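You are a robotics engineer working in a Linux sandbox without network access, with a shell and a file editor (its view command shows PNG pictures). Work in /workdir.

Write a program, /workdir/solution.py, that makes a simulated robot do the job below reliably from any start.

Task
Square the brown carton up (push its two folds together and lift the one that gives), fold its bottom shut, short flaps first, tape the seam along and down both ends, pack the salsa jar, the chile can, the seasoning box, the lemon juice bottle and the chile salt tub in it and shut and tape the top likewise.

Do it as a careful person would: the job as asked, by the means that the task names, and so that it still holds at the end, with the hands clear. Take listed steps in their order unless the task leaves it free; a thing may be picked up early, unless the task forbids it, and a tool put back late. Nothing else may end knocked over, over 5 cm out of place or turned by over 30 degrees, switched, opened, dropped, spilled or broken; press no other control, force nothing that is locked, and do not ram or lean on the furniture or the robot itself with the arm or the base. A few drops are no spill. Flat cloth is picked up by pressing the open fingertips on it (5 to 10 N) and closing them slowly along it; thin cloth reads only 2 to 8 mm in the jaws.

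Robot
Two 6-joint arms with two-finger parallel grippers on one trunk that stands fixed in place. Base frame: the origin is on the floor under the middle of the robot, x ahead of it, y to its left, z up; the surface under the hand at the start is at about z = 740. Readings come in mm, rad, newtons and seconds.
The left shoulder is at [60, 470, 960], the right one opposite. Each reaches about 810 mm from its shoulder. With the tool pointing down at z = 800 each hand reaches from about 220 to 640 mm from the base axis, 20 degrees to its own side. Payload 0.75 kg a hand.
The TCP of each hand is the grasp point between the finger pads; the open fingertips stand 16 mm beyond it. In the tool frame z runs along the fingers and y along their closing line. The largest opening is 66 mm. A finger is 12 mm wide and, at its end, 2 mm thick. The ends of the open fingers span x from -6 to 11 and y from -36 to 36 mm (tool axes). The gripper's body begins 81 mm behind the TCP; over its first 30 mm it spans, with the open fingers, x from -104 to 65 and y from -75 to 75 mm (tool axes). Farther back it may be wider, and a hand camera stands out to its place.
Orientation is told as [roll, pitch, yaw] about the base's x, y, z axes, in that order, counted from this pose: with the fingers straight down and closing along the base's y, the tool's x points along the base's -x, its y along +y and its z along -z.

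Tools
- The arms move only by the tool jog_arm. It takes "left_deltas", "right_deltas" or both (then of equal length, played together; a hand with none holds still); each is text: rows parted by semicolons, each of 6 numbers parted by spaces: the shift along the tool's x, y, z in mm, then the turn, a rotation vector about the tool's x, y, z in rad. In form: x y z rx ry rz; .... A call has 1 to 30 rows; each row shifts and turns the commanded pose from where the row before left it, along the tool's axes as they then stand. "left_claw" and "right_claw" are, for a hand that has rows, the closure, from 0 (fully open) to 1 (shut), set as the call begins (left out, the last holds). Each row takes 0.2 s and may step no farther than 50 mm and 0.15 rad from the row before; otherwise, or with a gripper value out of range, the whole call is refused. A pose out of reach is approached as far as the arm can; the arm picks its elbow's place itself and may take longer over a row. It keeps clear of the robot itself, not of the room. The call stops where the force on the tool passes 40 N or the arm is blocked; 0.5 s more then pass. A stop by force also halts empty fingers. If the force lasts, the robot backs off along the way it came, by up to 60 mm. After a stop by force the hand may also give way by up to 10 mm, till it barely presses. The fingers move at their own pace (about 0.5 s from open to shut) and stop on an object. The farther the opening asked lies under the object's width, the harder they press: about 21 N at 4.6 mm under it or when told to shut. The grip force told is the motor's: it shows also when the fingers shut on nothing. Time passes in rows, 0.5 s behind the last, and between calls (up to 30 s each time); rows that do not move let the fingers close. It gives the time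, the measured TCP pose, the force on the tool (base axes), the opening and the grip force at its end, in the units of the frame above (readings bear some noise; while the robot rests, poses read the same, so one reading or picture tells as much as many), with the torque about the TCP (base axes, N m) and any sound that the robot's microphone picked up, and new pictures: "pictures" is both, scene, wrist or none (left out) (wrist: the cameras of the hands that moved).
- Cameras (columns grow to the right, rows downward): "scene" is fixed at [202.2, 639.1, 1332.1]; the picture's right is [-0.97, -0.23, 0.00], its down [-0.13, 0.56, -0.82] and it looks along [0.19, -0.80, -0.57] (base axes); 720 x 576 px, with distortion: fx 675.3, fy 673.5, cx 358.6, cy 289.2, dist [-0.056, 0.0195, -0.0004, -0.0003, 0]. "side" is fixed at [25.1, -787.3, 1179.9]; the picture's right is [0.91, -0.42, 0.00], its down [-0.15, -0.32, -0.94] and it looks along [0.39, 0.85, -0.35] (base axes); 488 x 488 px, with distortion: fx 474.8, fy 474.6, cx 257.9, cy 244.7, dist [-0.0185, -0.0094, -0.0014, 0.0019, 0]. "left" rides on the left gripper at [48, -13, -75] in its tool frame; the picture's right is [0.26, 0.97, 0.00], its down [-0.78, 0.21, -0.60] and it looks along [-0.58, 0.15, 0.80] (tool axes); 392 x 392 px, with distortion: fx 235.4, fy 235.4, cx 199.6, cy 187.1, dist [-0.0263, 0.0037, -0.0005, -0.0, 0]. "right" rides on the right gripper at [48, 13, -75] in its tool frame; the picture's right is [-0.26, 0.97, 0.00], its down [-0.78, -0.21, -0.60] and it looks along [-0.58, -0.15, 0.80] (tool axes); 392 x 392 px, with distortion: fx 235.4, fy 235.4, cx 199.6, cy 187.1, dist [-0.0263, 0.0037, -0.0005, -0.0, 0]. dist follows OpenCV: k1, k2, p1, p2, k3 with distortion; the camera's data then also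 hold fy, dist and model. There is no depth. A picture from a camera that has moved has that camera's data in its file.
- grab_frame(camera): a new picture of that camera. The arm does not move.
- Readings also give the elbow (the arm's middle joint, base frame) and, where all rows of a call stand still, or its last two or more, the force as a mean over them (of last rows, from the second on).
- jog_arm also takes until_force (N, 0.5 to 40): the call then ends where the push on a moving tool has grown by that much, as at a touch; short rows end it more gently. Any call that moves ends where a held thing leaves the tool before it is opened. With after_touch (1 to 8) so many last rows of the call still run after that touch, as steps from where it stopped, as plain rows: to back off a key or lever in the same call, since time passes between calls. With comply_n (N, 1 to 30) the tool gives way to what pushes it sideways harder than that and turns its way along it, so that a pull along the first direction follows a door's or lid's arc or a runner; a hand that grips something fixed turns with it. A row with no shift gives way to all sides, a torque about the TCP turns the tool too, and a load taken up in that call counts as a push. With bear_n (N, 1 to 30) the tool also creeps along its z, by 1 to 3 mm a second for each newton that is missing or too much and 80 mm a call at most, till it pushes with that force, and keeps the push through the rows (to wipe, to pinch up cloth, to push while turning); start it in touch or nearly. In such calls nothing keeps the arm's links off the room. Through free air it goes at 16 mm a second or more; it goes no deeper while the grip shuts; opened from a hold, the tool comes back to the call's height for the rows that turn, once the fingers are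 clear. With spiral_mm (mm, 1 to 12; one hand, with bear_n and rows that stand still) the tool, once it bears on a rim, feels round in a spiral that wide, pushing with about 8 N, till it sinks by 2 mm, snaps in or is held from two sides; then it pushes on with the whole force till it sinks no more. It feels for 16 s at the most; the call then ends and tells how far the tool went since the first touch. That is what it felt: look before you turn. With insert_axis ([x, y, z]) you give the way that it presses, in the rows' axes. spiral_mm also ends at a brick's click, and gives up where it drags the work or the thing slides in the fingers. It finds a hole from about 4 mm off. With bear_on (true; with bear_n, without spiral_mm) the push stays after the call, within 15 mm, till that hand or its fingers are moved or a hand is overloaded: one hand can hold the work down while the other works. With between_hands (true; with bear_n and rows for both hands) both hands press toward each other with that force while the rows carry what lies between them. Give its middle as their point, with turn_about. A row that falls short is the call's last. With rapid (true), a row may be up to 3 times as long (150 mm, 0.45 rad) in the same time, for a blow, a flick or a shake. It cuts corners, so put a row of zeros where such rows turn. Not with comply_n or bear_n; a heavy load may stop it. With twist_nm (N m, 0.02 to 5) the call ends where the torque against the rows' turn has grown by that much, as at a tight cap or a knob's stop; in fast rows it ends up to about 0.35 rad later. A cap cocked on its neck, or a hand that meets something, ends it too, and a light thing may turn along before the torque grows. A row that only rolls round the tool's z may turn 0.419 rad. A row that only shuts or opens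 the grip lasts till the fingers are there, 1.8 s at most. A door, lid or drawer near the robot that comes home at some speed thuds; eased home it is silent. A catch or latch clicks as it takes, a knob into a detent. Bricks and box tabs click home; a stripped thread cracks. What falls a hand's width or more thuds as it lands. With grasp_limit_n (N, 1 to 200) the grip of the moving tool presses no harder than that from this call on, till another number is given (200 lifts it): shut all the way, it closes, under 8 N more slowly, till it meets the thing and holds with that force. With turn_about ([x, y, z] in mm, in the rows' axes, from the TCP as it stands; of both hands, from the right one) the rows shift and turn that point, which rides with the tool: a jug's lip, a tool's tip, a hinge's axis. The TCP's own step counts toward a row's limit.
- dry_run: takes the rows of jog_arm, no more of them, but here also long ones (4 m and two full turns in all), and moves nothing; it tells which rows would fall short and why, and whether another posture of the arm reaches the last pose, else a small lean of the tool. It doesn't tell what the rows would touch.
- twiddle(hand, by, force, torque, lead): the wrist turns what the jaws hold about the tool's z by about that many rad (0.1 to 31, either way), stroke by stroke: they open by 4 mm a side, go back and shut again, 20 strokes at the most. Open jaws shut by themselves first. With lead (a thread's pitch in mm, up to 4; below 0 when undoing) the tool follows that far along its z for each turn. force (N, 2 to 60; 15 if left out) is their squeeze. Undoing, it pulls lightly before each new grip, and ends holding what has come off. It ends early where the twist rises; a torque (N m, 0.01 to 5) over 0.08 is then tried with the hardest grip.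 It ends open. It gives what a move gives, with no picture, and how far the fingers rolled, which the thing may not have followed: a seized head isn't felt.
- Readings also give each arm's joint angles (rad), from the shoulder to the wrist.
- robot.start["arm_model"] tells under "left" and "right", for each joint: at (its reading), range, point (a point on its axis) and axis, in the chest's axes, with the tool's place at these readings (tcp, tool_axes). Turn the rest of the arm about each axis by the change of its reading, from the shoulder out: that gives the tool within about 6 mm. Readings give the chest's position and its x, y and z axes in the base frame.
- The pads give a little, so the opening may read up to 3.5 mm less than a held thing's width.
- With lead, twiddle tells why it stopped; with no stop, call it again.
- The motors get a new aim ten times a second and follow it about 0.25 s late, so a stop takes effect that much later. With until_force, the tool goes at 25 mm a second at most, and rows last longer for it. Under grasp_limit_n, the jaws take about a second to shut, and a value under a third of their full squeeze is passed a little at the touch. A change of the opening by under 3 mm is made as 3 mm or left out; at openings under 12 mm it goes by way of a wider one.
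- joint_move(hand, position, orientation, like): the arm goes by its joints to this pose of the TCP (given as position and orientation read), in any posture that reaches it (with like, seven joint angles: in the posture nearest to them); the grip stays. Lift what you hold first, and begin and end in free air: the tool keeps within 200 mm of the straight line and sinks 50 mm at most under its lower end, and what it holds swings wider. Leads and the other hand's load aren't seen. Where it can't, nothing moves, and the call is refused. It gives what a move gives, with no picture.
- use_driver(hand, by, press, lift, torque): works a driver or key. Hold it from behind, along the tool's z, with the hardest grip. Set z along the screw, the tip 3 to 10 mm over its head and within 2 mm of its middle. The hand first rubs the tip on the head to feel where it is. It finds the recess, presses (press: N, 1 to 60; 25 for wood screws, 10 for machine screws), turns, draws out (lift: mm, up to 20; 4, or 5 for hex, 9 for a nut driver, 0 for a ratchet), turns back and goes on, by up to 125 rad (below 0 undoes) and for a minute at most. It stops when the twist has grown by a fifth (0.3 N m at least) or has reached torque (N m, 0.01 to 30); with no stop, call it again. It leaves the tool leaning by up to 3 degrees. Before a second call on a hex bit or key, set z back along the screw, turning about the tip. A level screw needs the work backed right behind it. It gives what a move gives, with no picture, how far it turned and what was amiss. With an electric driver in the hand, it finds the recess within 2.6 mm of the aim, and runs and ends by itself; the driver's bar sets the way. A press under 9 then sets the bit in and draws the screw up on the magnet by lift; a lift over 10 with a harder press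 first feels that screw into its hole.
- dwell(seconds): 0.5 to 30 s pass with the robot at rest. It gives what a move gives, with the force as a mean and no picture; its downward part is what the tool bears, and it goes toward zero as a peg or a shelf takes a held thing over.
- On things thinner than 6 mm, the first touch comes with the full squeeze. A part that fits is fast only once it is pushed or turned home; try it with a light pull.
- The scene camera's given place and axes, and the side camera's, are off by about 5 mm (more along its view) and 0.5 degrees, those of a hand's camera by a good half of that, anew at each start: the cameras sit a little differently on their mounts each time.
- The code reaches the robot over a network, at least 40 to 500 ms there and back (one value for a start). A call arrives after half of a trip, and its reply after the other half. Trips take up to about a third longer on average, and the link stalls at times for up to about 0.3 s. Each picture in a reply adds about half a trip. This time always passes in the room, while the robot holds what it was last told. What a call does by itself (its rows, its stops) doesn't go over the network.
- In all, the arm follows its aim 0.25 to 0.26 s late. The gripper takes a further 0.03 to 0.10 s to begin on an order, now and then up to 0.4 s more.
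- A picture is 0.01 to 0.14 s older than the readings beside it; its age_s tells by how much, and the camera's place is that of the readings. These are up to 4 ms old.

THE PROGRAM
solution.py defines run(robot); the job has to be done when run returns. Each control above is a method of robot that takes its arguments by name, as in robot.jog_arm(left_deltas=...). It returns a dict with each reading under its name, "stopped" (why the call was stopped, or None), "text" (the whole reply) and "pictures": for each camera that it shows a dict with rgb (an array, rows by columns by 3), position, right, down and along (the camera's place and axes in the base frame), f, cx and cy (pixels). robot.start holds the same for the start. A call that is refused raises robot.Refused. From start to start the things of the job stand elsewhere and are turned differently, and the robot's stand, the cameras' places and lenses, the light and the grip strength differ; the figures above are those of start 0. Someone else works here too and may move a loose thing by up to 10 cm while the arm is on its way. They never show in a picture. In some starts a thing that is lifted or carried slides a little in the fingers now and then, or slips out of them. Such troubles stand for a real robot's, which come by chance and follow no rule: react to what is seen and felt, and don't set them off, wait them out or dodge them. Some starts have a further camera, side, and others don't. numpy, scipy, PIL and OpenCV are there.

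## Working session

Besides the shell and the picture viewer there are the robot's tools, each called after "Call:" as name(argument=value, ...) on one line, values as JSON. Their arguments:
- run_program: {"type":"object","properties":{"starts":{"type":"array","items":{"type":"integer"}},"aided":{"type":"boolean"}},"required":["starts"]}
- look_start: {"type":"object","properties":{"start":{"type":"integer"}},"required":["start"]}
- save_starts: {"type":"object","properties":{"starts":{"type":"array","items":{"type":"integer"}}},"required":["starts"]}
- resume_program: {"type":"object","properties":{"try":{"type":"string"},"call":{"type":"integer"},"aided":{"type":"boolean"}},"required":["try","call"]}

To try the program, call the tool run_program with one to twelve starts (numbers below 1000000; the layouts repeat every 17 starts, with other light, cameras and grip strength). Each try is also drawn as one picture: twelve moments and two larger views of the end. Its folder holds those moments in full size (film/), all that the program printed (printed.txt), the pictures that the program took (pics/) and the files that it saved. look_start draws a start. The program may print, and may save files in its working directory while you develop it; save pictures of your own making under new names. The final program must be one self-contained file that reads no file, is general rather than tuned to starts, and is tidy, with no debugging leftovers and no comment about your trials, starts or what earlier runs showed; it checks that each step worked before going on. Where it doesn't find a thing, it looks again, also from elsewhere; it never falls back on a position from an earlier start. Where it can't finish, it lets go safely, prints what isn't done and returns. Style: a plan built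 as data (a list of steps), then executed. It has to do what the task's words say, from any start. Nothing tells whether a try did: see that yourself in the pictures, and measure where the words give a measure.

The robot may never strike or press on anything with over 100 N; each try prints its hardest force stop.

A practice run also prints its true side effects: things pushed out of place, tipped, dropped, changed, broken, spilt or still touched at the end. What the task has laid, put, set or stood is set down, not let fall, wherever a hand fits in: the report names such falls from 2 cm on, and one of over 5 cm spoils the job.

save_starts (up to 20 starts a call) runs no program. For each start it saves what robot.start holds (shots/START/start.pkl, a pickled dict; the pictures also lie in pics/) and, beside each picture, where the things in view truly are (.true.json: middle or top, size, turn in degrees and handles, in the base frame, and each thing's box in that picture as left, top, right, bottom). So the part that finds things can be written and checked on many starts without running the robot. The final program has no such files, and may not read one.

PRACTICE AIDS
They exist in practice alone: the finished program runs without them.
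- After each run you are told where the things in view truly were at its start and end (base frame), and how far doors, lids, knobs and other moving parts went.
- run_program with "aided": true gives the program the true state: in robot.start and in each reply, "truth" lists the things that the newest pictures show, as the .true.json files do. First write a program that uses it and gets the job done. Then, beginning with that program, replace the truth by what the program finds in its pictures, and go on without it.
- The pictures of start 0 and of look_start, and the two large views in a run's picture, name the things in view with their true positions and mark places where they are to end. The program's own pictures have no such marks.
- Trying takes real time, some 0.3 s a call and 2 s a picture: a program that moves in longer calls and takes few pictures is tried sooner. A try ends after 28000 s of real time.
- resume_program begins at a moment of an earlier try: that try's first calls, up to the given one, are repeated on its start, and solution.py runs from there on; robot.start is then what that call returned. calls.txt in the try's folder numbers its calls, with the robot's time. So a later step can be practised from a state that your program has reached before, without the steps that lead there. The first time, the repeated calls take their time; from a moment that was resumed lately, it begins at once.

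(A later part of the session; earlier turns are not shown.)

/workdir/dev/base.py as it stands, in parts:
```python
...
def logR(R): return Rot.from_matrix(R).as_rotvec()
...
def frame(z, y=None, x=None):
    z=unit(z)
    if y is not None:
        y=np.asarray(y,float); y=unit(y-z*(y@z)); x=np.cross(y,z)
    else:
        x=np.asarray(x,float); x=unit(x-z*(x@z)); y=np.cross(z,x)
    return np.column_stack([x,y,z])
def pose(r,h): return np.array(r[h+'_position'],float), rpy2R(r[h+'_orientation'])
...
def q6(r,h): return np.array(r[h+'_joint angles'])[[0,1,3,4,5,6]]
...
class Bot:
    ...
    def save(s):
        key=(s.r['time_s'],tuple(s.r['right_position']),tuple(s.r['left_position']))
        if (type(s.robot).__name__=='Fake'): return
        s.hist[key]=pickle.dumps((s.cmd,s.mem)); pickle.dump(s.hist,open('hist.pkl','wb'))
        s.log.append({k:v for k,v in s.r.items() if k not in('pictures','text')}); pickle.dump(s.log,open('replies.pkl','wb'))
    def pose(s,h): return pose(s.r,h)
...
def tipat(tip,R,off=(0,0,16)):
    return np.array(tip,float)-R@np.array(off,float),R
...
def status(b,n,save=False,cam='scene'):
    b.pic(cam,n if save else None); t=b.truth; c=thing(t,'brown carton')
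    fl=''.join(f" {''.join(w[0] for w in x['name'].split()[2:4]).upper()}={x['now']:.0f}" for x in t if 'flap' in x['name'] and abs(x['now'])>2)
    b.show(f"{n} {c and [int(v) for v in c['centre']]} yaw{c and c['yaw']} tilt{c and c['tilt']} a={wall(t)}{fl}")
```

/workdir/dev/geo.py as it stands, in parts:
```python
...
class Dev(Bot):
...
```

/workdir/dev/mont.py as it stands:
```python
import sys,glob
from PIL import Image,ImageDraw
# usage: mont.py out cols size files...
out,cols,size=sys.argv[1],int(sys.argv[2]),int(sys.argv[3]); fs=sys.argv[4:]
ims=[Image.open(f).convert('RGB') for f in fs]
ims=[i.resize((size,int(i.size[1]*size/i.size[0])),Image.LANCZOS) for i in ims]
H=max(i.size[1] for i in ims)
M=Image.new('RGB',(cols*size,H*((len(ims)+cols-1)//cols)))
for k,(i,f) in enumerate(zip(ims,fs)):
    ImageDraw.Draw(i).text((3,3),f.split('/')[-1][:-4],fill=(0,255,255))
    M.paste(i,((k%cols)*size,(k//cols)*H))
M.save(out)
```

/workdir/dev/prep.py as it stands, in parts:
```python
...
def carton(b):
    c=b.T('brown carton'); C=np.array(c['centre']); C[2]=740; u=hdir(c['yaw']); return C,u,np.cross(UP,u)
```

View /workdir/pics/gun.png

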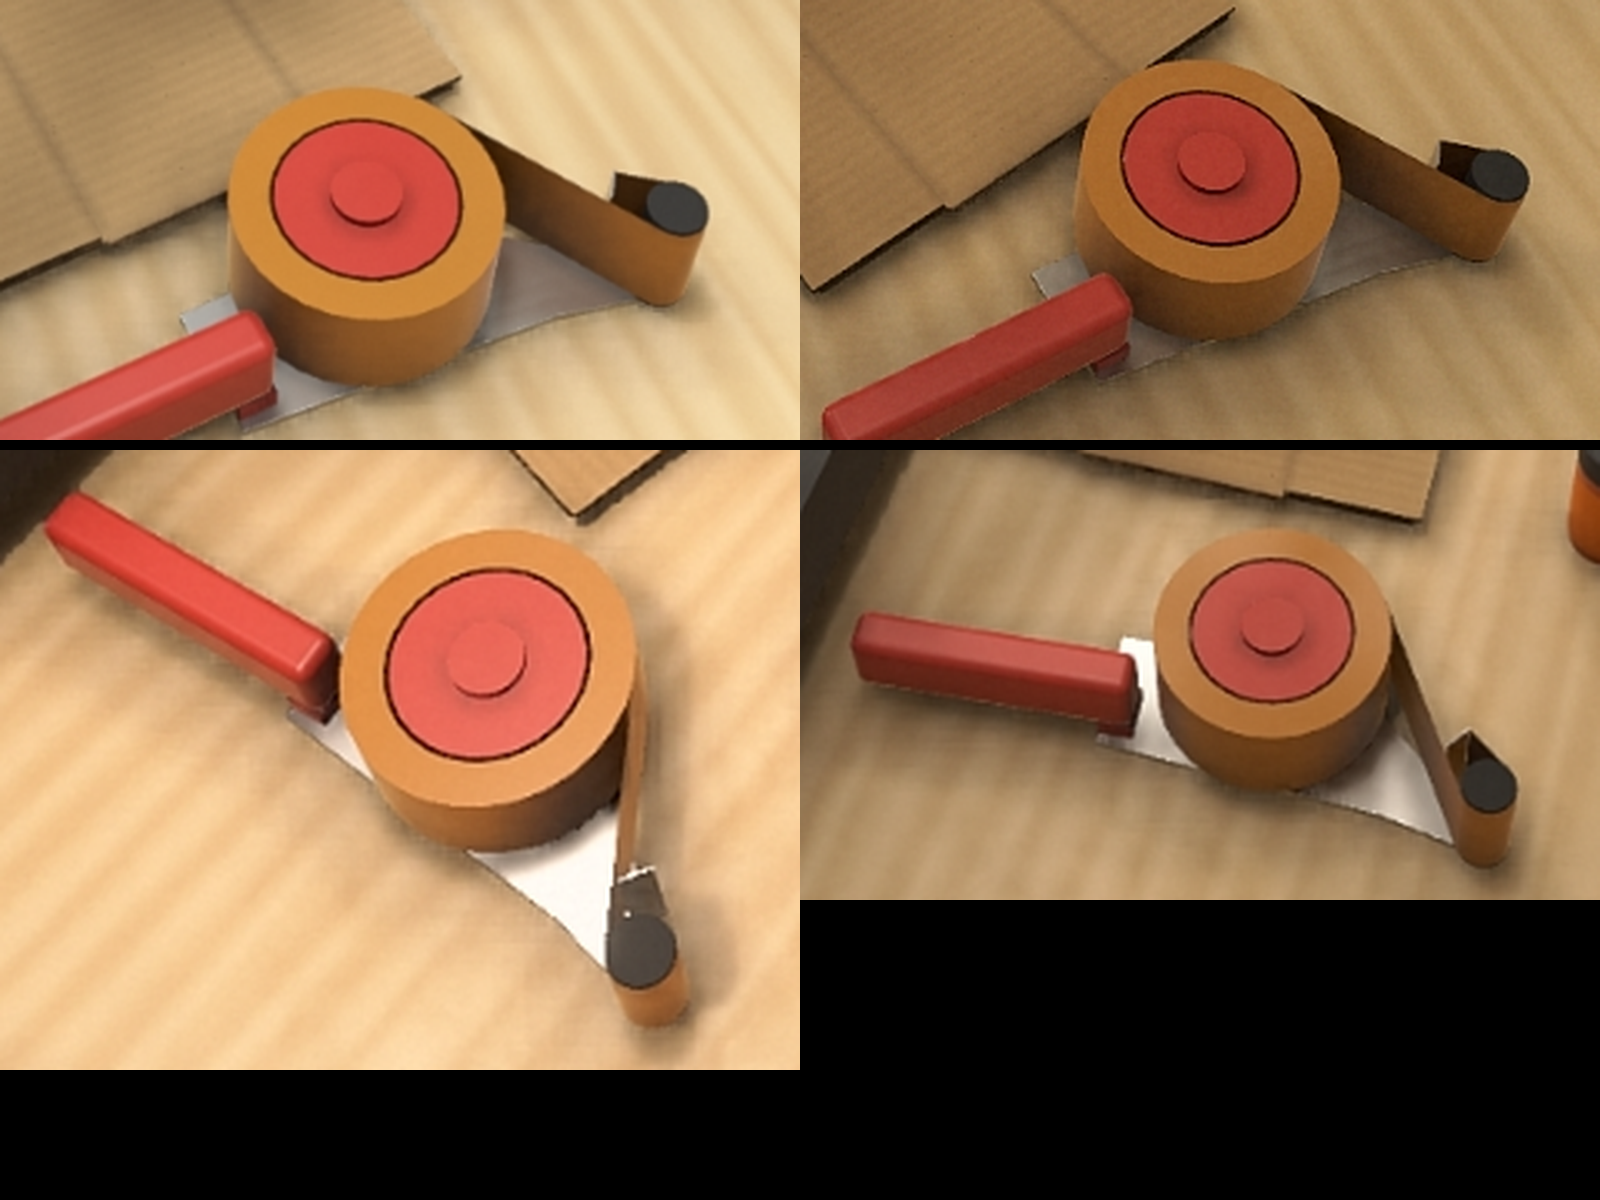

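View /workdir/pics/board.png

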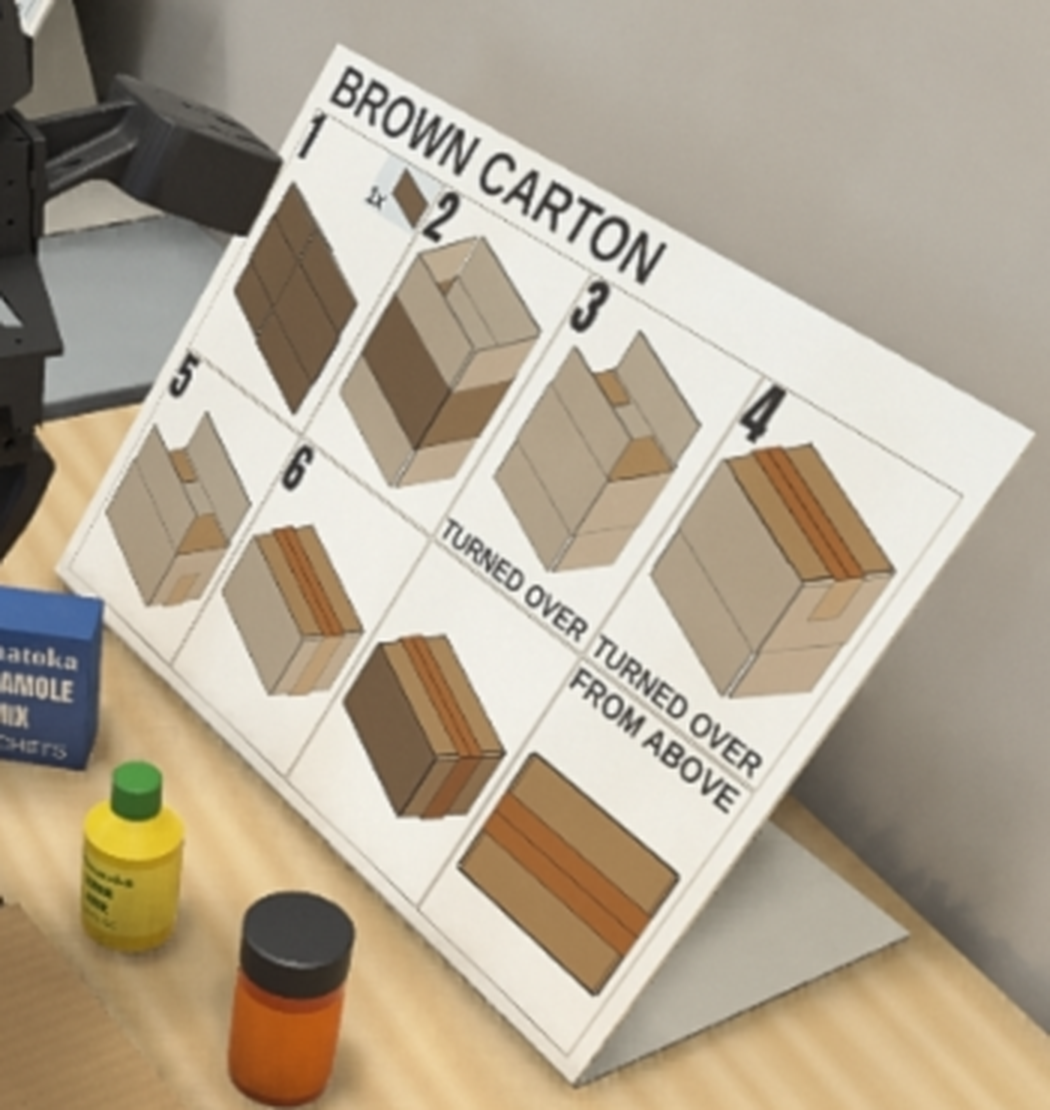

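```bash
cd /workdir; python3 dev/mont.py pics/m.png 3 500 runs/003_start5/g[0-8].png; cat runs/012_start7/solution.py; cat runs/012_start7/printed.txt | cut -c1-260
```

```text
import sys; sys.path.insert(0,'/workdir/dev')
from base import *
def run(robot):
    b=Bot(robot)
    tgt=np.array([330,-80,960.])
    b.go({'left':look('left',tgt+[0,0,0],tgt+np.array([0,260,0.])),'right':(tgt-[0,0,60],R0)})
    for k,(yaw,c) in enumerate([(0,0),(1.571,0),(1.571,1),(-1.571,1),(0,1)]):
        b.to('right',tgt-[0,0,60],rpy2R((0,0,yaw)),claw=c,turn=0.14); b.settle('right',tgt-[0,0,60],rpy2R((0,0,yaw))); b.pic('left',f'g{k}'); b.pic('side',f's{k}')
```

View /workdir/pics/m.png

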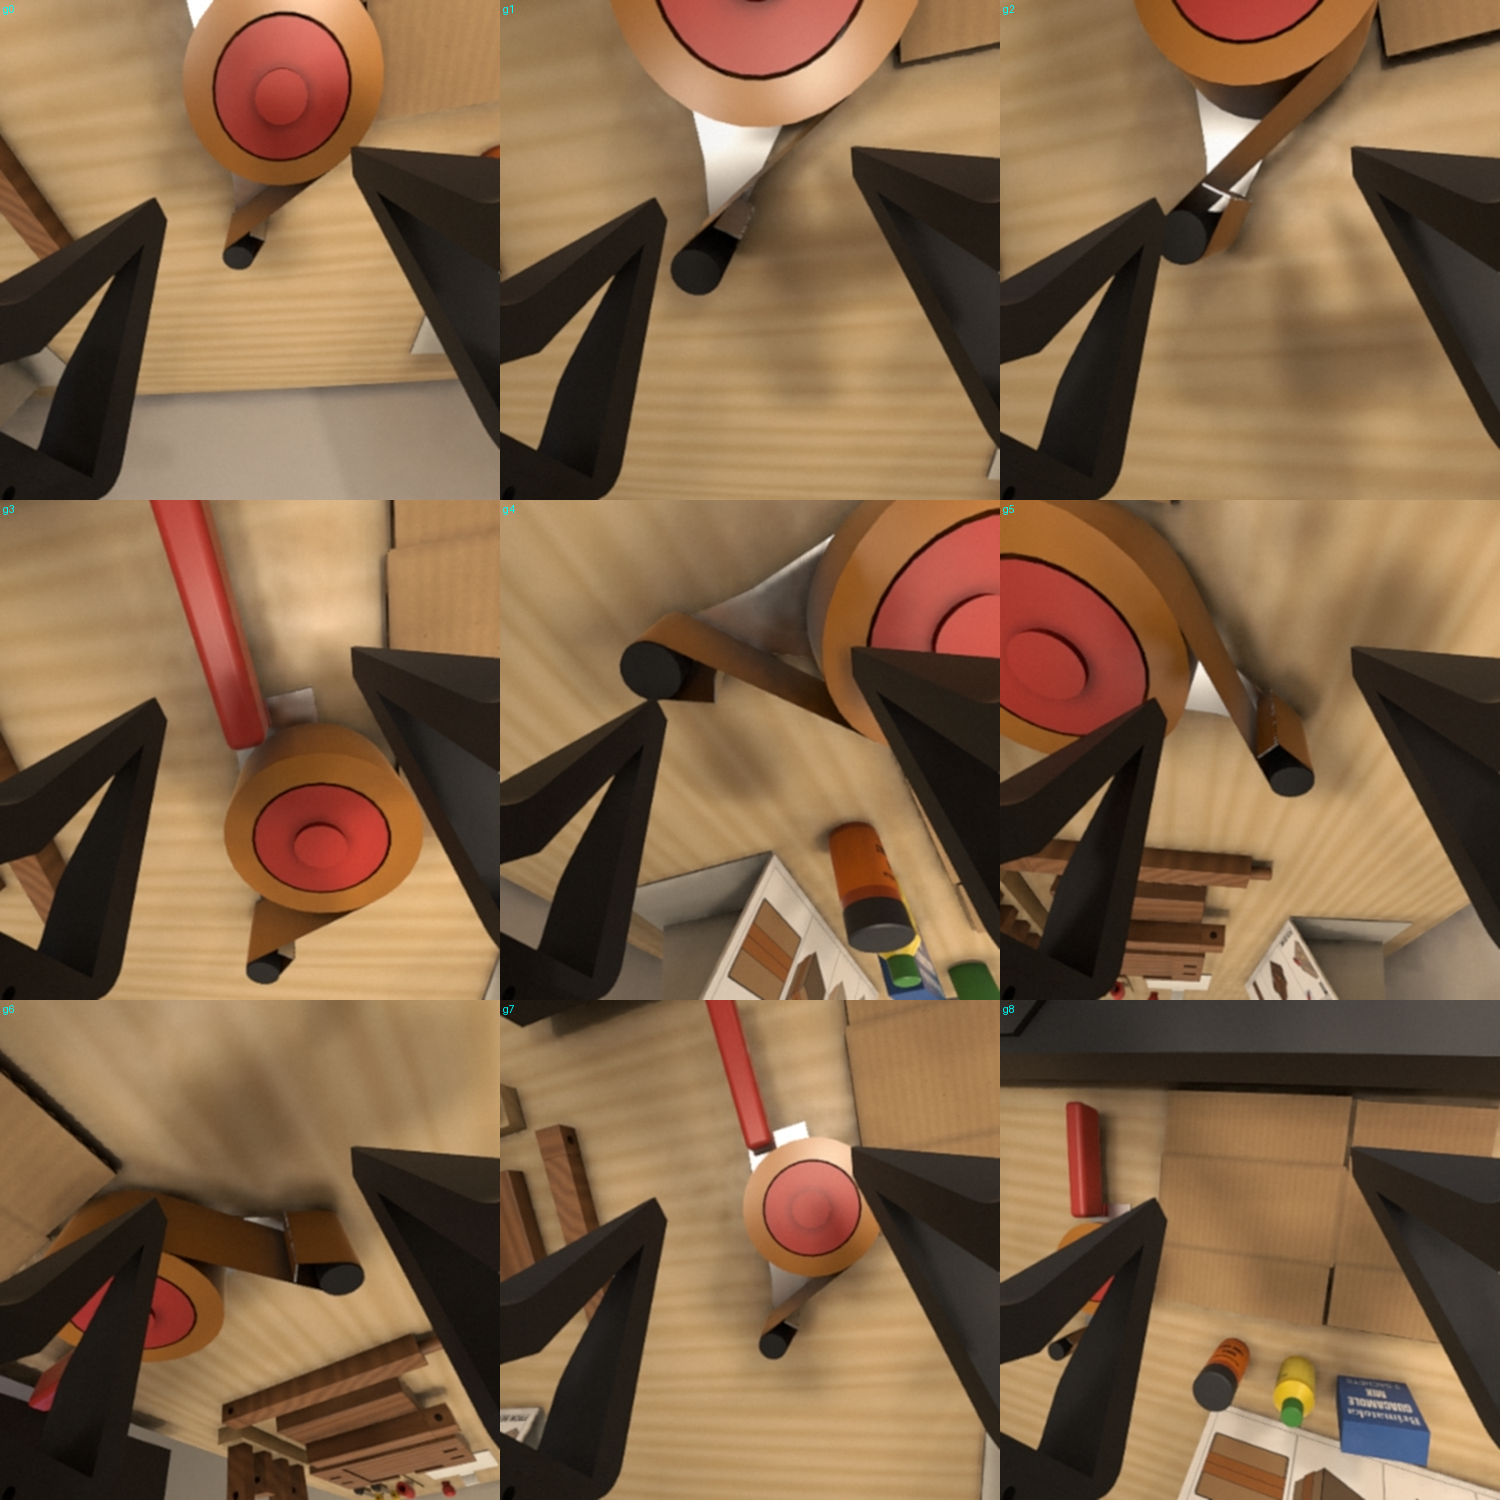

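```bash
cd /workdir; python3 - <<'E'
from PIL import Image
ims=[Image.open(f'runs/038_start7/{n}.png').crop((180,130,600,500)).resize((756,666),Image.LANCZOS) for n in('a1','b0','b1','b3')]
W=Image.new('RGB',(1512,1332))
for i,m in enumerate(ims): W.paste(m,(i%2*756,i//2*666))
W.save('pics/m.png')
E
cat runs/025_start7/solution.py; cat runs/025_start7/printed.txt | cut -c1-200; cat runs/027_start7/solution.py;  cat runs/027_start7/printed.txt | cut -c1-200
```

```text
import sys; sys.path.insert(0,'/workdir/dev')
from geo import *
def run(robot):
    b=Dev(robot)
    st=lambda n,s=False: status(b,n,s)
    st('a'); c=thing(b.truth,'brown carton'); C=np.array(c['centre']); C[2]=740; u=hdir(c['yaw']); v=np.cross(UP,u)
    LF=C-105*u; CR=C+105*u-25*v
    RL=frame(u*np.sin(rad(40))-UP*np.cos(rad(40)),x=-u)
    Rr=frame(-u*np.sin(rad(22))-UP*np.cos(rad(22)),x=u)
    b.go({'left':tipat(LF-25*u+90*UP,RL),'right':tipat(CR+165*u+120*UP,Rr)})
    b.go({'left':tipat(LF-25*u-8*UP,RL),'right':tipat(CR+162*u+10*UP,Rr)},step=15)
    b.go({'left':tipat(LF+0*u-2*UP,RL),'right':tipat(CR+140*u+12*UP,Rr)},step=5); st('c',True)
    def arc(a,r=140): return tipat(CR-12*UP-2*u+r*(u*np.cos(rad(a))+UP*np.sin(rad(a))),Rr)
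    for k,a in enumerate([20,30,45,60,75,90]):
        b.to('right',*arc(a),step=8); st(f'd{k}',True)
    for k,a in enumerate([70,50]):
        b.to('right',*arc(a),step=8); st(f'e{k}')
    b.by('right',(0,-50,0),step=8); st('f')
    robot.dwell(seconds=20); st('g')
a [324, 116, 742] yaw-96.0 tilt0 a=10.7 t=53.8 | l p=[518. 346. 875.] d=[ 6.  2. 12.] F=[ 2. -1. -6.] g=65.9 | r p=[ 359. -117.  866.] d=[ 1. -1.  1.] F=[ 2.  1. -2.] g=65.9
c [324, 116, 742] yaw-96.0 tilt0 a=10.7 t=63.0 | l p=[345. 241. 754.] d=[ -9. -11.  -3.] F=[-3. 12. 10.] g=65.9 | r p=[ 274. -132.  770.] d=[-1.  1. -3.] F=[-6. -6.  3.] g=65.9
d0 [324, 119, 742] yaw-96.0 tilt0 a=11.7 t=65.6 | l p=[342. 236. 754.] d=[-6. -5. -3.] F=[-3.  6.  7.] g=65.9 | r p=[ 274. -124.  784.] d=[0. 4. 7.] F=[-0.  0. -9.] g=65.9
d1 [326, 119, 742] yaw-96.0 tilt0 a=19.8 t=68.0 | l p=[342. 235. 753.] d=[-6. -4. -3.] F=[-2.  6.  6.] g=65.9 | r p=[ 277. -118.  804.] d=[-2.  8.  9.] F=[ 0. -4. -9.] g=65.9
d2 [328, 119, 742] yaw-94.0 tilt0 a=32.4 t=70.7 | l p=[342. 236. 753.] d=[-6. -5. -3.] F=[-2.  7.  8.] g=65.9 | r p=[ 283. -102.  832.] d=[-6. 14. 10.] F=[ -1. -10.  -5.] g=65.9
d3 [330, 120, 742] yaw-94.0 tilt0 a=50.2 t=73.4 | l p=[343. 238. 753.] d=[-7. -8. -3.] F=[-1. 10.  9.] g=65.9 | r p=[288. -73. 864.] d=[-8. 14. -0.] F=[ -6. -19.  12.] g=65.9
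d4 [330, 119, 742] yaw-94.0 tilt0 a=71.2 t=76.0 | l p=[344. 239. 753.] d=[-8. -8. -3.] F=[-1.  9.  8.] g=65.8 | r p=[289. -30. 885.] d=[-5.  4. -7.] F=[ -6. -14.   6.] g=65.9
d5 [330, 118, 742] yaw-94.0 tilt0 a=88.0 t=78.7 | l p=[344. 239. 753.] d=[-8. -8. -3.] F=[-0.  9.  8.] g=65.7 | r p=[292.   9. 893.] d=[ -4.   2. -10.] F=[ -5. -11.   5.] g=65.9
e0 [329, 117, 742] yaw-95.0 tilt0 a=68.4 t=81.7 | l p=[343. 237. 753.] d=[-7. -7. -3.] F=[-0.  8.  7.] g=65.9 | r p=[283. -39. 866.] d=[-0.  1.  8.] F=[ 7. 12. -4.] g=65.9
e1 [327, 116, 742] yaw-95.0 tilt0 a=50.1 t=84.6 | l p=[342. 234. 753.] d=[-6. -4. -3.] F=[-1.  5.  7.] g=65.9 | r p=[278. -79. 845.] d=[-0.  0.  5.] F=[ 7. 10. -4.] g=65.9
f [327, 116, 742] yaw-95.0 tilt0 a=36.4 t=87.5 | l p=[341. 234. 754.] d=[-5. -3. -3.] F=[-2.  4.  6.] g=65.9 | r p=[ 278. -129.  846.] d=[ 0. -0.  4.] F=[ 6.  9. -4.] g=65.9
g [327, 115, 742] yaw-95.0 tilt0 a=36.1 t=87.5 | l p=[341. 234. 754.] d=[-5. -3. -3.] F=[-2.  4.  6.] g=65.9 | r p=[ 278. -129.  846.] d=[ 0. -0.  4.] F=[ 6.  9. -4.] g=65.9
import sys; sys.path.insert(0,'/workdir/dev')
from geo import *
def run(robot):
    b=Dev(robot)
    st=lambda n,s=False: status(b,n,s)
    st('a'); c=thing(b.truth,'brown carton'); C=np.array(c['centre']); C[2]=740; u=hdir(c['yaw']); v=np.cross(UP,u)
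    LF=C-105*u; CR=C+105*u-15*v
    def RR(l): return frame(-u*np.sin(rad(l))-UP*np.cos(rad(l)),x=u)
    def corner(a,r=140): return CR+4*UP+r*(u*np.cos(rad(a))+UP*np.sin(rad(a)))
    def at(a,l,r=140): return tipat(corner(a,r),RR(l),(-10,0,4))
    b.to('right',*at(92,5),step=8,turn=0.06); st('b',True)
    b.to('right',*at(94,-12,128),step=8,turn=0.06); st('c',True)
    b.by('left',(0,50,15),step=15); st('d'); b.by('left',(-20,80,170)); 
    for k,a in enumerate([105,120,135,150,165,178]):
        b.to('right',*at(a,-12,130 if a<140 else 140),step=8); st(f'e{k}',True)
    for k,a in enumerate([150,120,95]):
        b.to('right',*at(a,-12,145),step=8); st(f'f{k}')
    b.by('right',(0,-50,60),step=8); st('g',True)
a [330, 118, 742] yaw-94.0 tilt0 a=88.0 t=78.7 | l p=[344. 239. 753.] d=[-8. -8. -3.] F=[-0.  9.  8.] g=65.7 | r p=[292.   9. 893.] d=[ -4.   2. -10.] F=[ -4. -11.   5.] g=65.9
b [347, 110, 742] yaw-93.0 tilt0 a=88.5 t=81.1 | l p=[339. 232. 753.] d=[-3. -1. -3.] F=[-2.  3.  6.] g=65.9 | r p=[309.   5. 890.] d=[-1.  3. -3.] F=[ -8. -15.  -0.] g=65.9
c [349, 110, 742] yaw-93.0 tilt0 a=91.3 t=84.0 | l p=[339. 232. 753.] d=[-3. -1. -3.] F=[-0.  2.  6.] g=65.9 | r p=[311.  13. 886.] d=[-3.  1. -8.] F=[ -8. -19.   3.] g=65.9
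d [349, 110, 742] yaw-93.0 tilt0 a=91.4 t=86.4 | l p=[336. 277. 761.] d=[-0.  3.  4.] F=[  7.  -2. -10.] g=65.9 | r p=[311.  13. 886.] d=[-3.  1. -8.] F=[ -8. -20.   4.] g=65.9
  IK right 29 [ 1.14  1.11  0.33 -0.08  1.88 -0.38]
e0 [349, 110, 742] yaw-93.0 tilt0 a=94.9 t=90.2 | l p=[313. 358. 931.] d=[3. 2. 4.] F=[ 1. -1. -7.] g=65.9 | r p=[312.  27. 886.] d=[ -3.  12. -10.] F=[ -4. -10.   7.] g=65.9
  IK right 44 [ 1.16  1.22  0.03 -0.07  1.99 -0.37]
e1 [349, 110, 742] yaw-93.0 tilt0 a=94.9 t=92.0 | l p=[313. 358. 931.] d=[3. 2. 4.] F=[ 1. -1. -7.] g=65.9 | r p=[312.  27. 886.] d=[ -0.  43. -24.] F=[-4. -8.  8.] g=65.9
  IK right 71 [ 1.17  1.22  0.03 -0.07  1.94 -0.35]
e2 [349, 110, 742] yaw-93.0 tilt0 a=95.1 t=93.9 | l p=[314. 359. 932.] d=[3. 2. 4.] F=[ 2. -1. -6.] g=65.9 | r p=[313.  28. 886.] d=[  1.  69. -44.] F=[-2. -6.  8.] g=65.9
  IK right 101 [ 1.19  1.22  0.03 -0.06  1.9  -0.33]
e3 [349, 110, 742] yaw-93.0 tilt1 a=95.1 t=95.7 | l p=[314. 359. 932.] d=[2. 2. 3.] F=[ 2. -0. -5.] g=65.9 | r p=[312.  28. 886.] d=[  3.  98. -66.] F=[ 1. -1. 10.] g=65.9
  IK right 129 [ 1.19  1.22  0.03 -0.06  1.84 -0.32]
e4 [349, 110, 744] yaw-93.0 tilt3 a=96.8 FB=3 t=97.7 | l p=[314. 359. 932.] d=[2. 2. 3.] F=[ 2. -0. -6.] g=65.9 | r p=[308.  32. 886.] d=[   8.  108. -100.] F=[-2. -3. 15.] g=65.9
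  IK right 168 [ 1.19  1.1   0.33 -0.06  1.64 -0.31]
e5 [349, 110, 747] yaw-93.0 tilt5 a=105.4 FB=5 t=100.2 | l p=[314. 359. 932.] d=[2. 2. 3.] F=[ 1. -1. -4.] g=65.9 | r p=[302.  51. 882.] d=[  14.   94. -127.] F=[-5. -3. 31.] g=65.8
  IK right 82 [ 1.19  1.08  0.46 -0.06  1.65 -0.31]
f0 [359, 154, 742] yaw-98.0 tilt0 a=54.4 t=103.6 | l p=[314. 359. 932.] d=[2. 2. 3.] F=[ 2. -0. -4.] g=65.9 | r p=[305.  20. 890.] d=[ 11. 110. -68.] F=[ 0. -1. -5.] g=65.9
  IK right 46 [ 1.16  1.08  0.35 -0.07  1.84 -0.35]
f1 [359, 154, 742] yaw-98.0 tilt0 a=54.3 t=107.0 | l p=[314. 359. 933.] d=[2. 2. 2.] F=[ 3. -0. -3.] g=65.9 | r p=[300. -31. 946.] d=[ 13. 109. -71.] F=[10. 21.  1.] g=65.9
f2 [359, 154, 742] yaw-98.0 tilt0 a=54.3 t=110.1 | l p=[314. 359. 933.] d=[2. 2. 2.] F=[ 2.  0. -3.] g=65.9 | r p=[295. -90. 969.] d=[ 13. 108. -74.] F=[ 8. 16.  2.] g=65.9
g [359, 154, 742] yaw-98.0 tilt0 a=54.3 t=113.6 | l p=[315. 359. 933.] d=[1. 1. 2.] F=[ 3. -1. -2.] g=65.9 | r p=[ 296. -139. 1030.] d=[ 12. 107. -75.] F=[ 7. 12.  2.] g=65.9
```

View /workdir/pics/m.png

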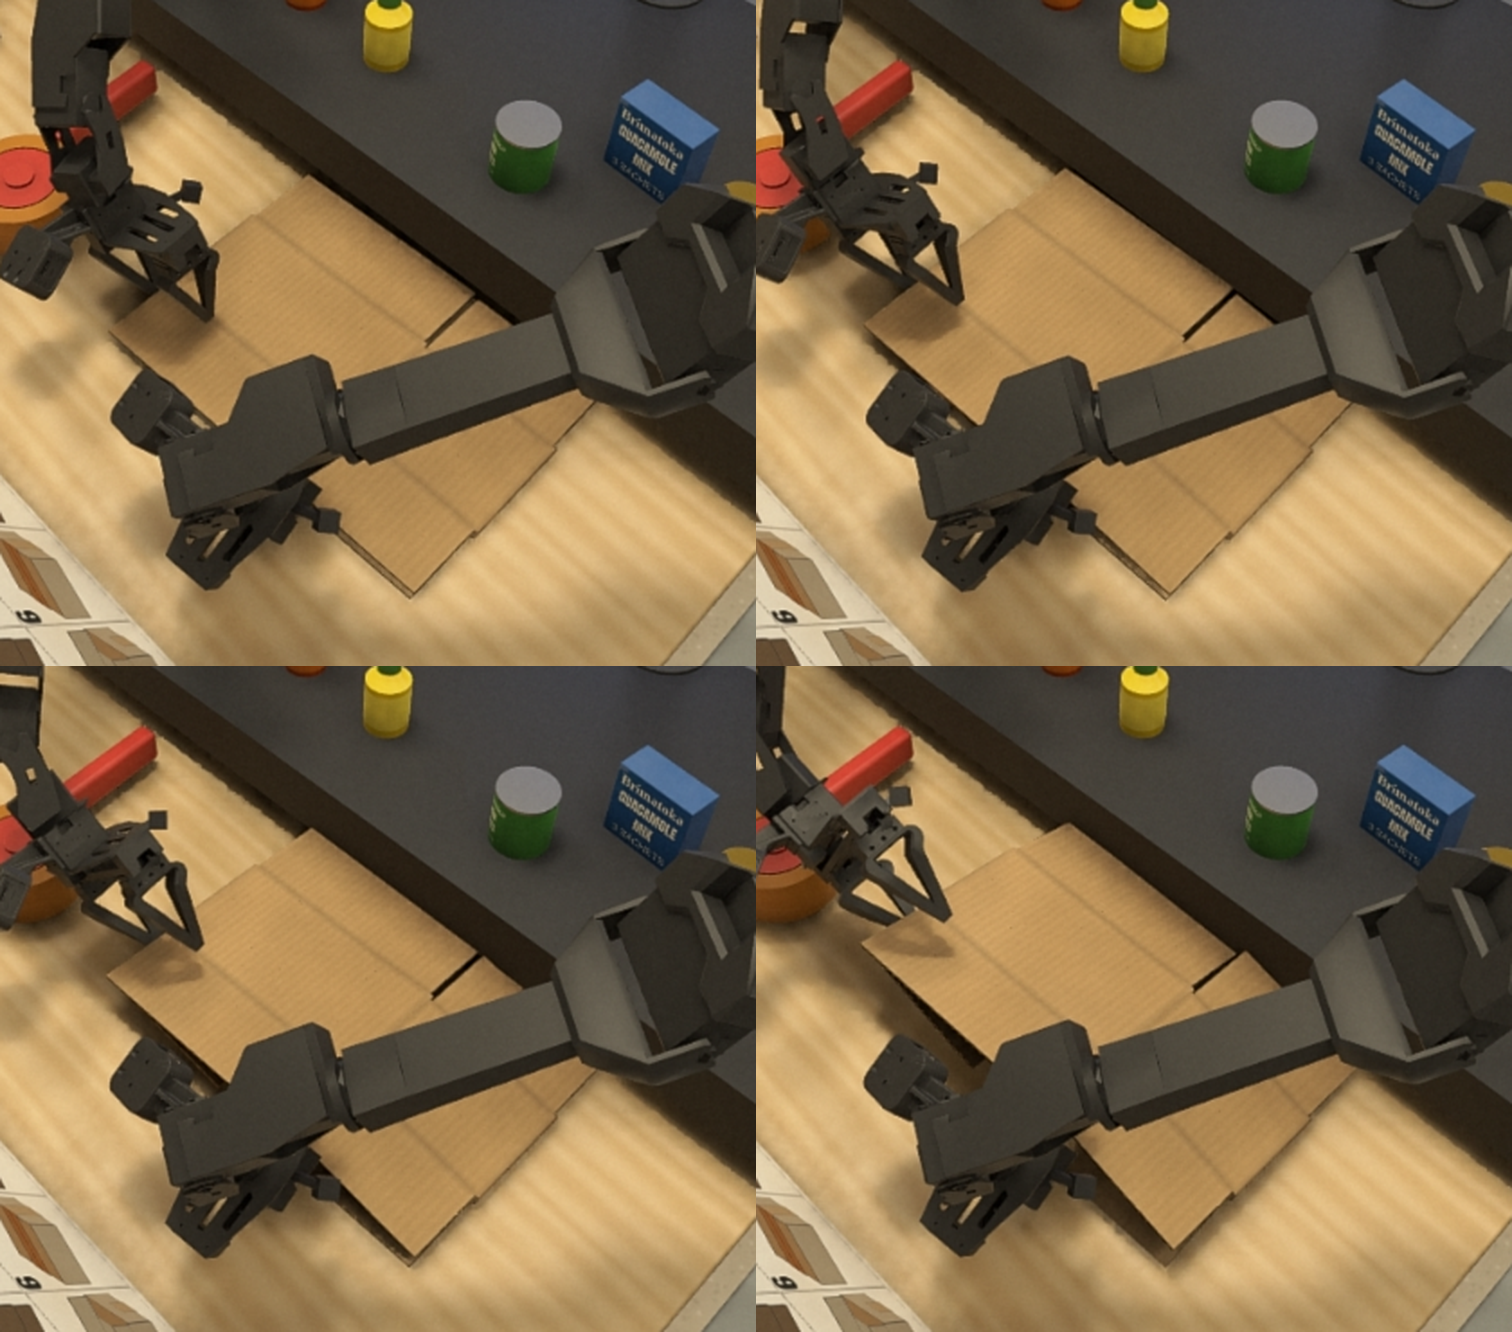

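```bash
cd /workdir; python3 - <<'E'
import sys; sys.path.insert(0,'dev')
from geo import *
for n in('a1','b0','b1','b2','b3'):
    D=pickle.load(open(f'runs/038_start7/{n}.pkl','rb')); r=D['r']
    p,R=pose(r,'right'); pc,Rc=D['cmd']['right']
    T={t['name']:t for t in D['truth']}
    print(n,p+R@[0,-34,16],pc+Rc@[0,-34,16],np.degrees(logR(R@Rc.T)),r['right_ft_torque'],q6(r,'right'))
    for k in('brown carton back wall','brown carton back top flap','brown carton right wall','brown carton right top flap'):
        if k in T: print('    ',k,T[k]['pivot'],T[k]['centre'],T[k]['axis'],T[k]['now'])
E
```

```text
a1 [ 373.32 -105.46  744.04] [371.09 -99.42 741.  ] [-0.02  0.11 -0.85] [-0.12, -0.05, -0.19] [0.77 0.64 1.72 0.62 0.57 0.26]
     brown carton back wall [301.0, -115.0, 749.0] [298.0, -10.0, 751.0] [-1.0, -0.03, 0.0] 178.0
     brown carton back top flap [351.0, -8.0, 751.0] [387.0, -7.0, 751.0] [-0.03, 1.0, 0.0] 0.0
b0 [ 376.54 -108.95  753.79] [371.09 -99.44 764.57] [-1.21  0.37 -0.62] [-0.28, -0.01, 0.25] [ 0.7   0.6   1.81  0.97  0.56 -0.12]
     brown carton back wall [301.0, -113.0, 759.0] [298.0, -8.0, 761.0] [-1.0, -0.03, 0.0] 173.6
     brown carton back top flap [351.0, -7.0, 761.0] [387.0, -6.0, 761.0] [-0.03, 1.0, 0.0] 0.0
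     brown carton right top flap [349.0, -43.0, 750.0] [384.0, -41.0, 750.0] [0.03, -0.99, 0.11] 0.0
b1 [ 376.18 -107.75  768.11] [370.89 -93.58 786.46] [-2.    0.86 -0.61] [-0.36, -0.25, 0.2] [ 0.64  0.57  1.89  1.29  0.63 -0.45]
     brown carton back wall [300.0, -111.0, 776.0] [297.0, -6.0, 778.0] [-1.0, -0.03, -0.04] 168.5
     brown carton back top flap [350.0, -4.0, 780.0] [386.0, -3.0, 782.0] [-0.03, 1.0, 0.0] -0.0
     brown carton right top flap [348.0, -41.0, 762.0] [384.0, -40.0, 764.0] [0.02, -0.98, 0.2] 0.8
b2 [ 377.82 -101.6   785.88] [370.47 -81.67 810.89] [-2.94  0.89 -0.77] [-0.49, -0.2, 0.46] [ 0.58  0.56  1.95  1.56  0.76 -0.73]
     brown carton back wall [300.0, -109.0, 795.0] [297.0, -4.0, 793.0] [-0.99, -0.03, -0.11] 167.8
     brown carton back top flap [350.0, -2.0, 799.0] [385.0, -1.0, 803.0] [-0.03, 1.0, -0.03] -1.0
     brown carton right top flap [349.0, -40.0, 781.0] [384.0, -38.0, 786.0] [0.0, -0.97, 0.24] 1.9
b3 [380.23 -93.44 801.35] [369.83 -63.36 833.92] [-3.7   1.42 -1.95] [-0.42, -0.2, 0.5] [ 0.59  0.54  1.94  1.59  0.78 -0.71]
     brown carton back wall [300.0, -106.0, 809.0] [297.0, -1.0, 805.0] [-0.99, -0.04, -0.16] 166.1
     brown carton back top flap [349.0, 1.0, 813.0] [384.0, 2.0, 819.0] [-0.03, 1.0, -0.06] -1.6
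     brown carton right top flap [350.0, -38.0, 794.0] [384.0, -36.0, 801.0] [-0.01, -0.96, 0.29] 2.6
```

```bash
cd /workdir; cat runs/015_start7/solution.py; cut -c1-230 runs/015_start7/printed.txt; cat runs/014_start7/solution.py | head -30
```

```text
import sys; sys.path.insert(0,'/workdir/dev')
from base import *
def run(robot):
    b=Bot(robot)
    def st(n,save=True):
        b.pic('scene',n if save else None); t=b.truth; c=thing(t,'brown carton'); w=thing(t,'brown carton left wall') or thing(t,'brown carton right wall'); b.show(f"{n} {c and c['centre']} yaw{c and c['yaw']} tilt{c and c['tilt']} a={w and w['now']}"); return w['now'] if w else 0
    def RR(lean): return frame((0,np.sin(rad(lean)),-np.cos(rad(lean))),x=(-1,0,0))
    x=358; yr=-171; yp=-26; oR=(2,-33,16)
    b.to('right',*tipat((x,yr-12,755),RR(25),oR),step=15)
    b.to('right',*tipat((x,yr-12,737),RR(25),oR),step=5); st('a0')
    b.to('right',*tipat((x,yr+9,742),RR(25),oR),step=4); st('a1')
    def arc(a,r=128): return tipat((x,yp-r*np.cos(rad(a)),744+r*np.sin(rad(a))),RR(min(25+a,60)),oR)
    for k,a in enumerate([6,12,20,30,42]):
        b.to('right',*arc(a),step=5); st(f'b{k}')
    b.by('left',(30,0,30),step=10); st('c0')
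    b.by('left',(0,0,120))
    RL=frame((0,-np.sin(rad(35)),-np.cos(rad(35))),x=(0,1,0))
    b.to('left',*tipat((317,215,880),RL),claw=0)
    b.to('left',*tipat((317,205,755),RL),step=15)
    b.to('left',*tipat((317,190,745),RL),step=5); st('c1')
    for k,a in enumerate([50,60,70,80]):
        b.to('right',*arc(a),step=8); st(f'd{k}')
    b.by('right',(0,-60,20),step=10); st('e')
    robot.dwell(seconds=10); st('f')
a0 [315.0, 75.0, 742.0] yaw-90.0 tilt0 a=2.0 t=12.9 | l p=[443.  98. 753.] d=[ -3.   2. -11.] F=[-1.  3. 13.] g=0.0 | r p=[ 361. -152.  782.] d=[ -1.  -8. -16.] F=[-8. -5. 21.] g=65.0
a1 [317.0, 77.0, 742.0] yaw-90.0 tilt0 a=2.0 t=15.8 | l p=[445. 101. 753.] d=[ -6.  -1. -11.] F=[-0.  3. 13.] g=0.0 | r p=[ 363. -145.  780.] d=[ -3.   6. -10.] F=[-13. -15.  22.] g=65.9
b0 [321.0, 83.0, 742.0] yaw-91.0 tilt0 a=2.2 t=18.2 | l p=[449. 105. 753.] d=[-10.  -5. -11.] F=[ 1.  5. 16.] g=0.0 | r p=[ 366. -145.  782.] d=[-6. 12.  6.] F=[ 2. -6. -1.] g=65.9
b1 [321.0, 85.0, 742.0] yaw-92.0 tilt0 a=5.6 t=21.0 | l p=[450. 106. 753.] d=[-10.  -6. -11.] F=[ 0.  6. 13.] g=0.0 | r p=[ 365. -149.  791.] d=[-5. 14. 12.] F=[ 9. -3. -8.] g=65.9
b2 [323.0, 89.0, 742.0] yaw-92.0 tilt1 a=13.9 t=23.5 | l p=[452. 109. 753.] d=[-13.  -9. -12.] F=[ 2.  6. 16.] g=0.0 | r p=[ 364. -149.  810.] d=[-4. 14. 12.] F=[ 7. -6. -6.] g=65.9
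b3 [326.0, 93.0, 743.0] yaw-93.0 tilt2 a=24.8 t=26.3 | l p=[455. 111. 753.] d=[-15. -11. -11.] F=[ 1.  6. 15.] g=0.0 | r p=[ 366. -145.  835.] d=[-6. 14.  9.] F=[ 6. -8. -4.] g=65.9
b4 [326.0, 94.0, 743.0] yaw-93.0 tilt1 a=34.1 t=29.4 | l p=[455. 112. 753.] d=[-16. -11. -11.] F=[ 2.  6. 14.] g=0.0 | r p=[ 367. -135.  854.] d=[-7. 17. 12.] F=[ -4. -16.  -2.] g=65.9
c0 [324.0, 116.0, 742.0] yaw-96.0 tilt0 a=10.7 t=32.0 | l p=[470.  99. 772.] d=[-0.  1. -0.] F=[-19.  12.   3.] g=0.0 | r p=[ 357. -118.  862.] d=[ 3. -0.  4.] F=[-2. -1. -3.] g=65.9
c1 [325.0, 113.0, 742.0] yaw-97.0 tilt0 a=4.7 t=41.0 | l p=[318. 200. 763.] d=[-1. -1. -5.] F=[-5.  6.  8.] g=65.5 | r p=[ 359. -117.  864.] d=[ 1. -1.  2.] F=[-1.  1. -1.] g=65.9
d0 [325.0, 112.0, 742.0] yaw-97.0 tilt0 a=4.7 t=43.3 | l p=[318. 200. 763.] d=[-1. -1. -5.] F=[-5.  5.  9.] g=65.4 | r p=[ 358. -107.  871.] d=[2. 2. 7.] F=[ 1. -0. -7.] g=65.9
d1 [326.0, 112.0, 742.0] yaw-97.0 tilt0 a=4.7 t=45.5 | l p=[318. 199. 763.] d=[-1. -0. -5.] F=[-4.  4.  8.] g=65.4 | r p=[358. -90. 884.] d=[2. 3. 7.] F=[ 1.  0. -8.] g=65.9
d2 [326.0, 112.0, 742.0] yaw-97.0 tilt0 a=4.7 t=47.8 | l p=[318. 199. 763.] d=[-1.  0. -5.] F=[-4.  5.  9.] g=65.4 | r p=[359. -69. 896.] d=[1. 2. 5.] F=[-2. -1. -4.] g=65.9
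d3 [326.0, 112.0, 742.0] yaw-97.0 tilt0 a=4.7 t=50.0 | l p=[318. 199. 763.] d=[-2.  0. -5.] F=[-3.  4.  8.] g=65.4 | r p=[358. -47. 909.] d=[ 2.  1. -2.] F=[-6. -5.  1.] g=65.9
e [326.0, 112.0, 742.0] yaw-97.0 tilt0 a=4.7 t=53.0 | l p=[319. 199. 763.] d=[-2.  0. -5.] F=[-4.  4.  7.] g=65.4 | r p=[ 360. -105.  922.] d=[-0. -1.  5.] F=[ 9.  7. -6.] g=65.9
f [326.0, 111.0, 742.0] yaw-97.0 tilt0 a=4.7 t=53.0 | l p=[319. 199. 763.] d=[-2.  0. -5.] F=[-4.  4.  7.] g=65.4 | r p=[ 360. -105.  922.] d=[-0. -1.  5.] F=[ 9.  7. -6.] g=65.9
import sys; sys.path.insert(0,'/workdir/dev')
from base import *
def run(robot):
    b=Bot(robot)
    def st(n,save=True):
        b.pic('scene',n if save else None); t=b.truth; c=thing(t,'brown carton'); w=thing(t,'brown carton left wall'); b.show(f"{n} {brief(t)}\n   "); return w['now'] if w else 0
    def RR(lean): return frame((0,np.sin(rad(lean)),-np.cos(rad(lean))),x=(-1,0,0))
    x=310; yp=-24; oR=(2,-33,16)
    b.by('left',(0,0,120)); st('a')
    RL=frame((0,-np.sin(rad(42)),-np.cos(rad(42))),x=(0,1,0))
    b.to('left',*tipat((317,205,860),RL),claw=0)
    b.to('left',*tipat((317,200,755),RL),step=15)
    b.to('left',*tipat((317,188,743),RL),step=5); st('b')
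    for k,a in enumerate([15,20,30,45,60,75,90]):
        r=128
        b.to('right',*tipat((x,yp-r*np.cos(rad(a))+4,744+r*np.sin(rad(a))),RR(min(25+a,65)),oR),step=8); st(f'c{k}')
    b.by('right',(0,-60,20),step=10); st('d')
    robot.dwell(seconds=10); st('e')
```

```bash
cd /workdir
cat > solution.py <<'E'
import sys; sys.path.insert(0,'/workdir/dev')
from prep import *
def run(robot):
    b=Dev(robot)
    st=lambda n,s=False: status(b,n,s)
    st('s'); C,u,v=carton(b)
    oR=(0,-34,16)
    def RR(lean): return frame(-u*np.sin(rad(lean))-UP*np.cos(rad(lean)),x=-v)
    CR=C+105*u+35*v
    def tip(): p,R=b.pose('right'); d=p+R@oR-CR; print('   tip',np.array([d@u,d@v,d[2]]).round(1))
    b.to('right',*tipat(CR+155*u+30*UP,RR(25),oR))
    b.to('right',*tipat(CR+155*u-3*UP,RR(25),oR),step=10); tip()
    b.to('right',*tipat(CR+132*u+1*UP,RR(25),oR),step=4); st('a1'); tip()
    def arc(a,r=130): return tipat(CR+4*UP+r*(u*np.cos(rad(a))+UP*np.sin(rad(a))),RR(25),oR)
    for k,a in enumerate([8,15,24,34,44]):
        b.to('right',*arc(a),step=5); st(f'b{k}',True); tip()
    for k,a in enumerate([30,12]):
        b.to('right',*arc(a,142),step=8); st(f'c{k}',True); tip()
    b.by('left',25*v+40*UP); st('d',True)
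E
python3 dev/fake.py 038 140.4
```

```text
s    tip [155.   0.  -3.]
a1    tip [132.   0.   1.]
b0    tip [128.7   0.   22.1]
b1    tip [125.6   0.   37.6]
b2    tip [118.8   0.   56.9]
b3    tip [107.8   0.   76.7]
b4    tip [93.5  0.  94.3]
c0    tip [123.   0.  75.]
c1    tip [138.9   0.   33.5]
d 
```

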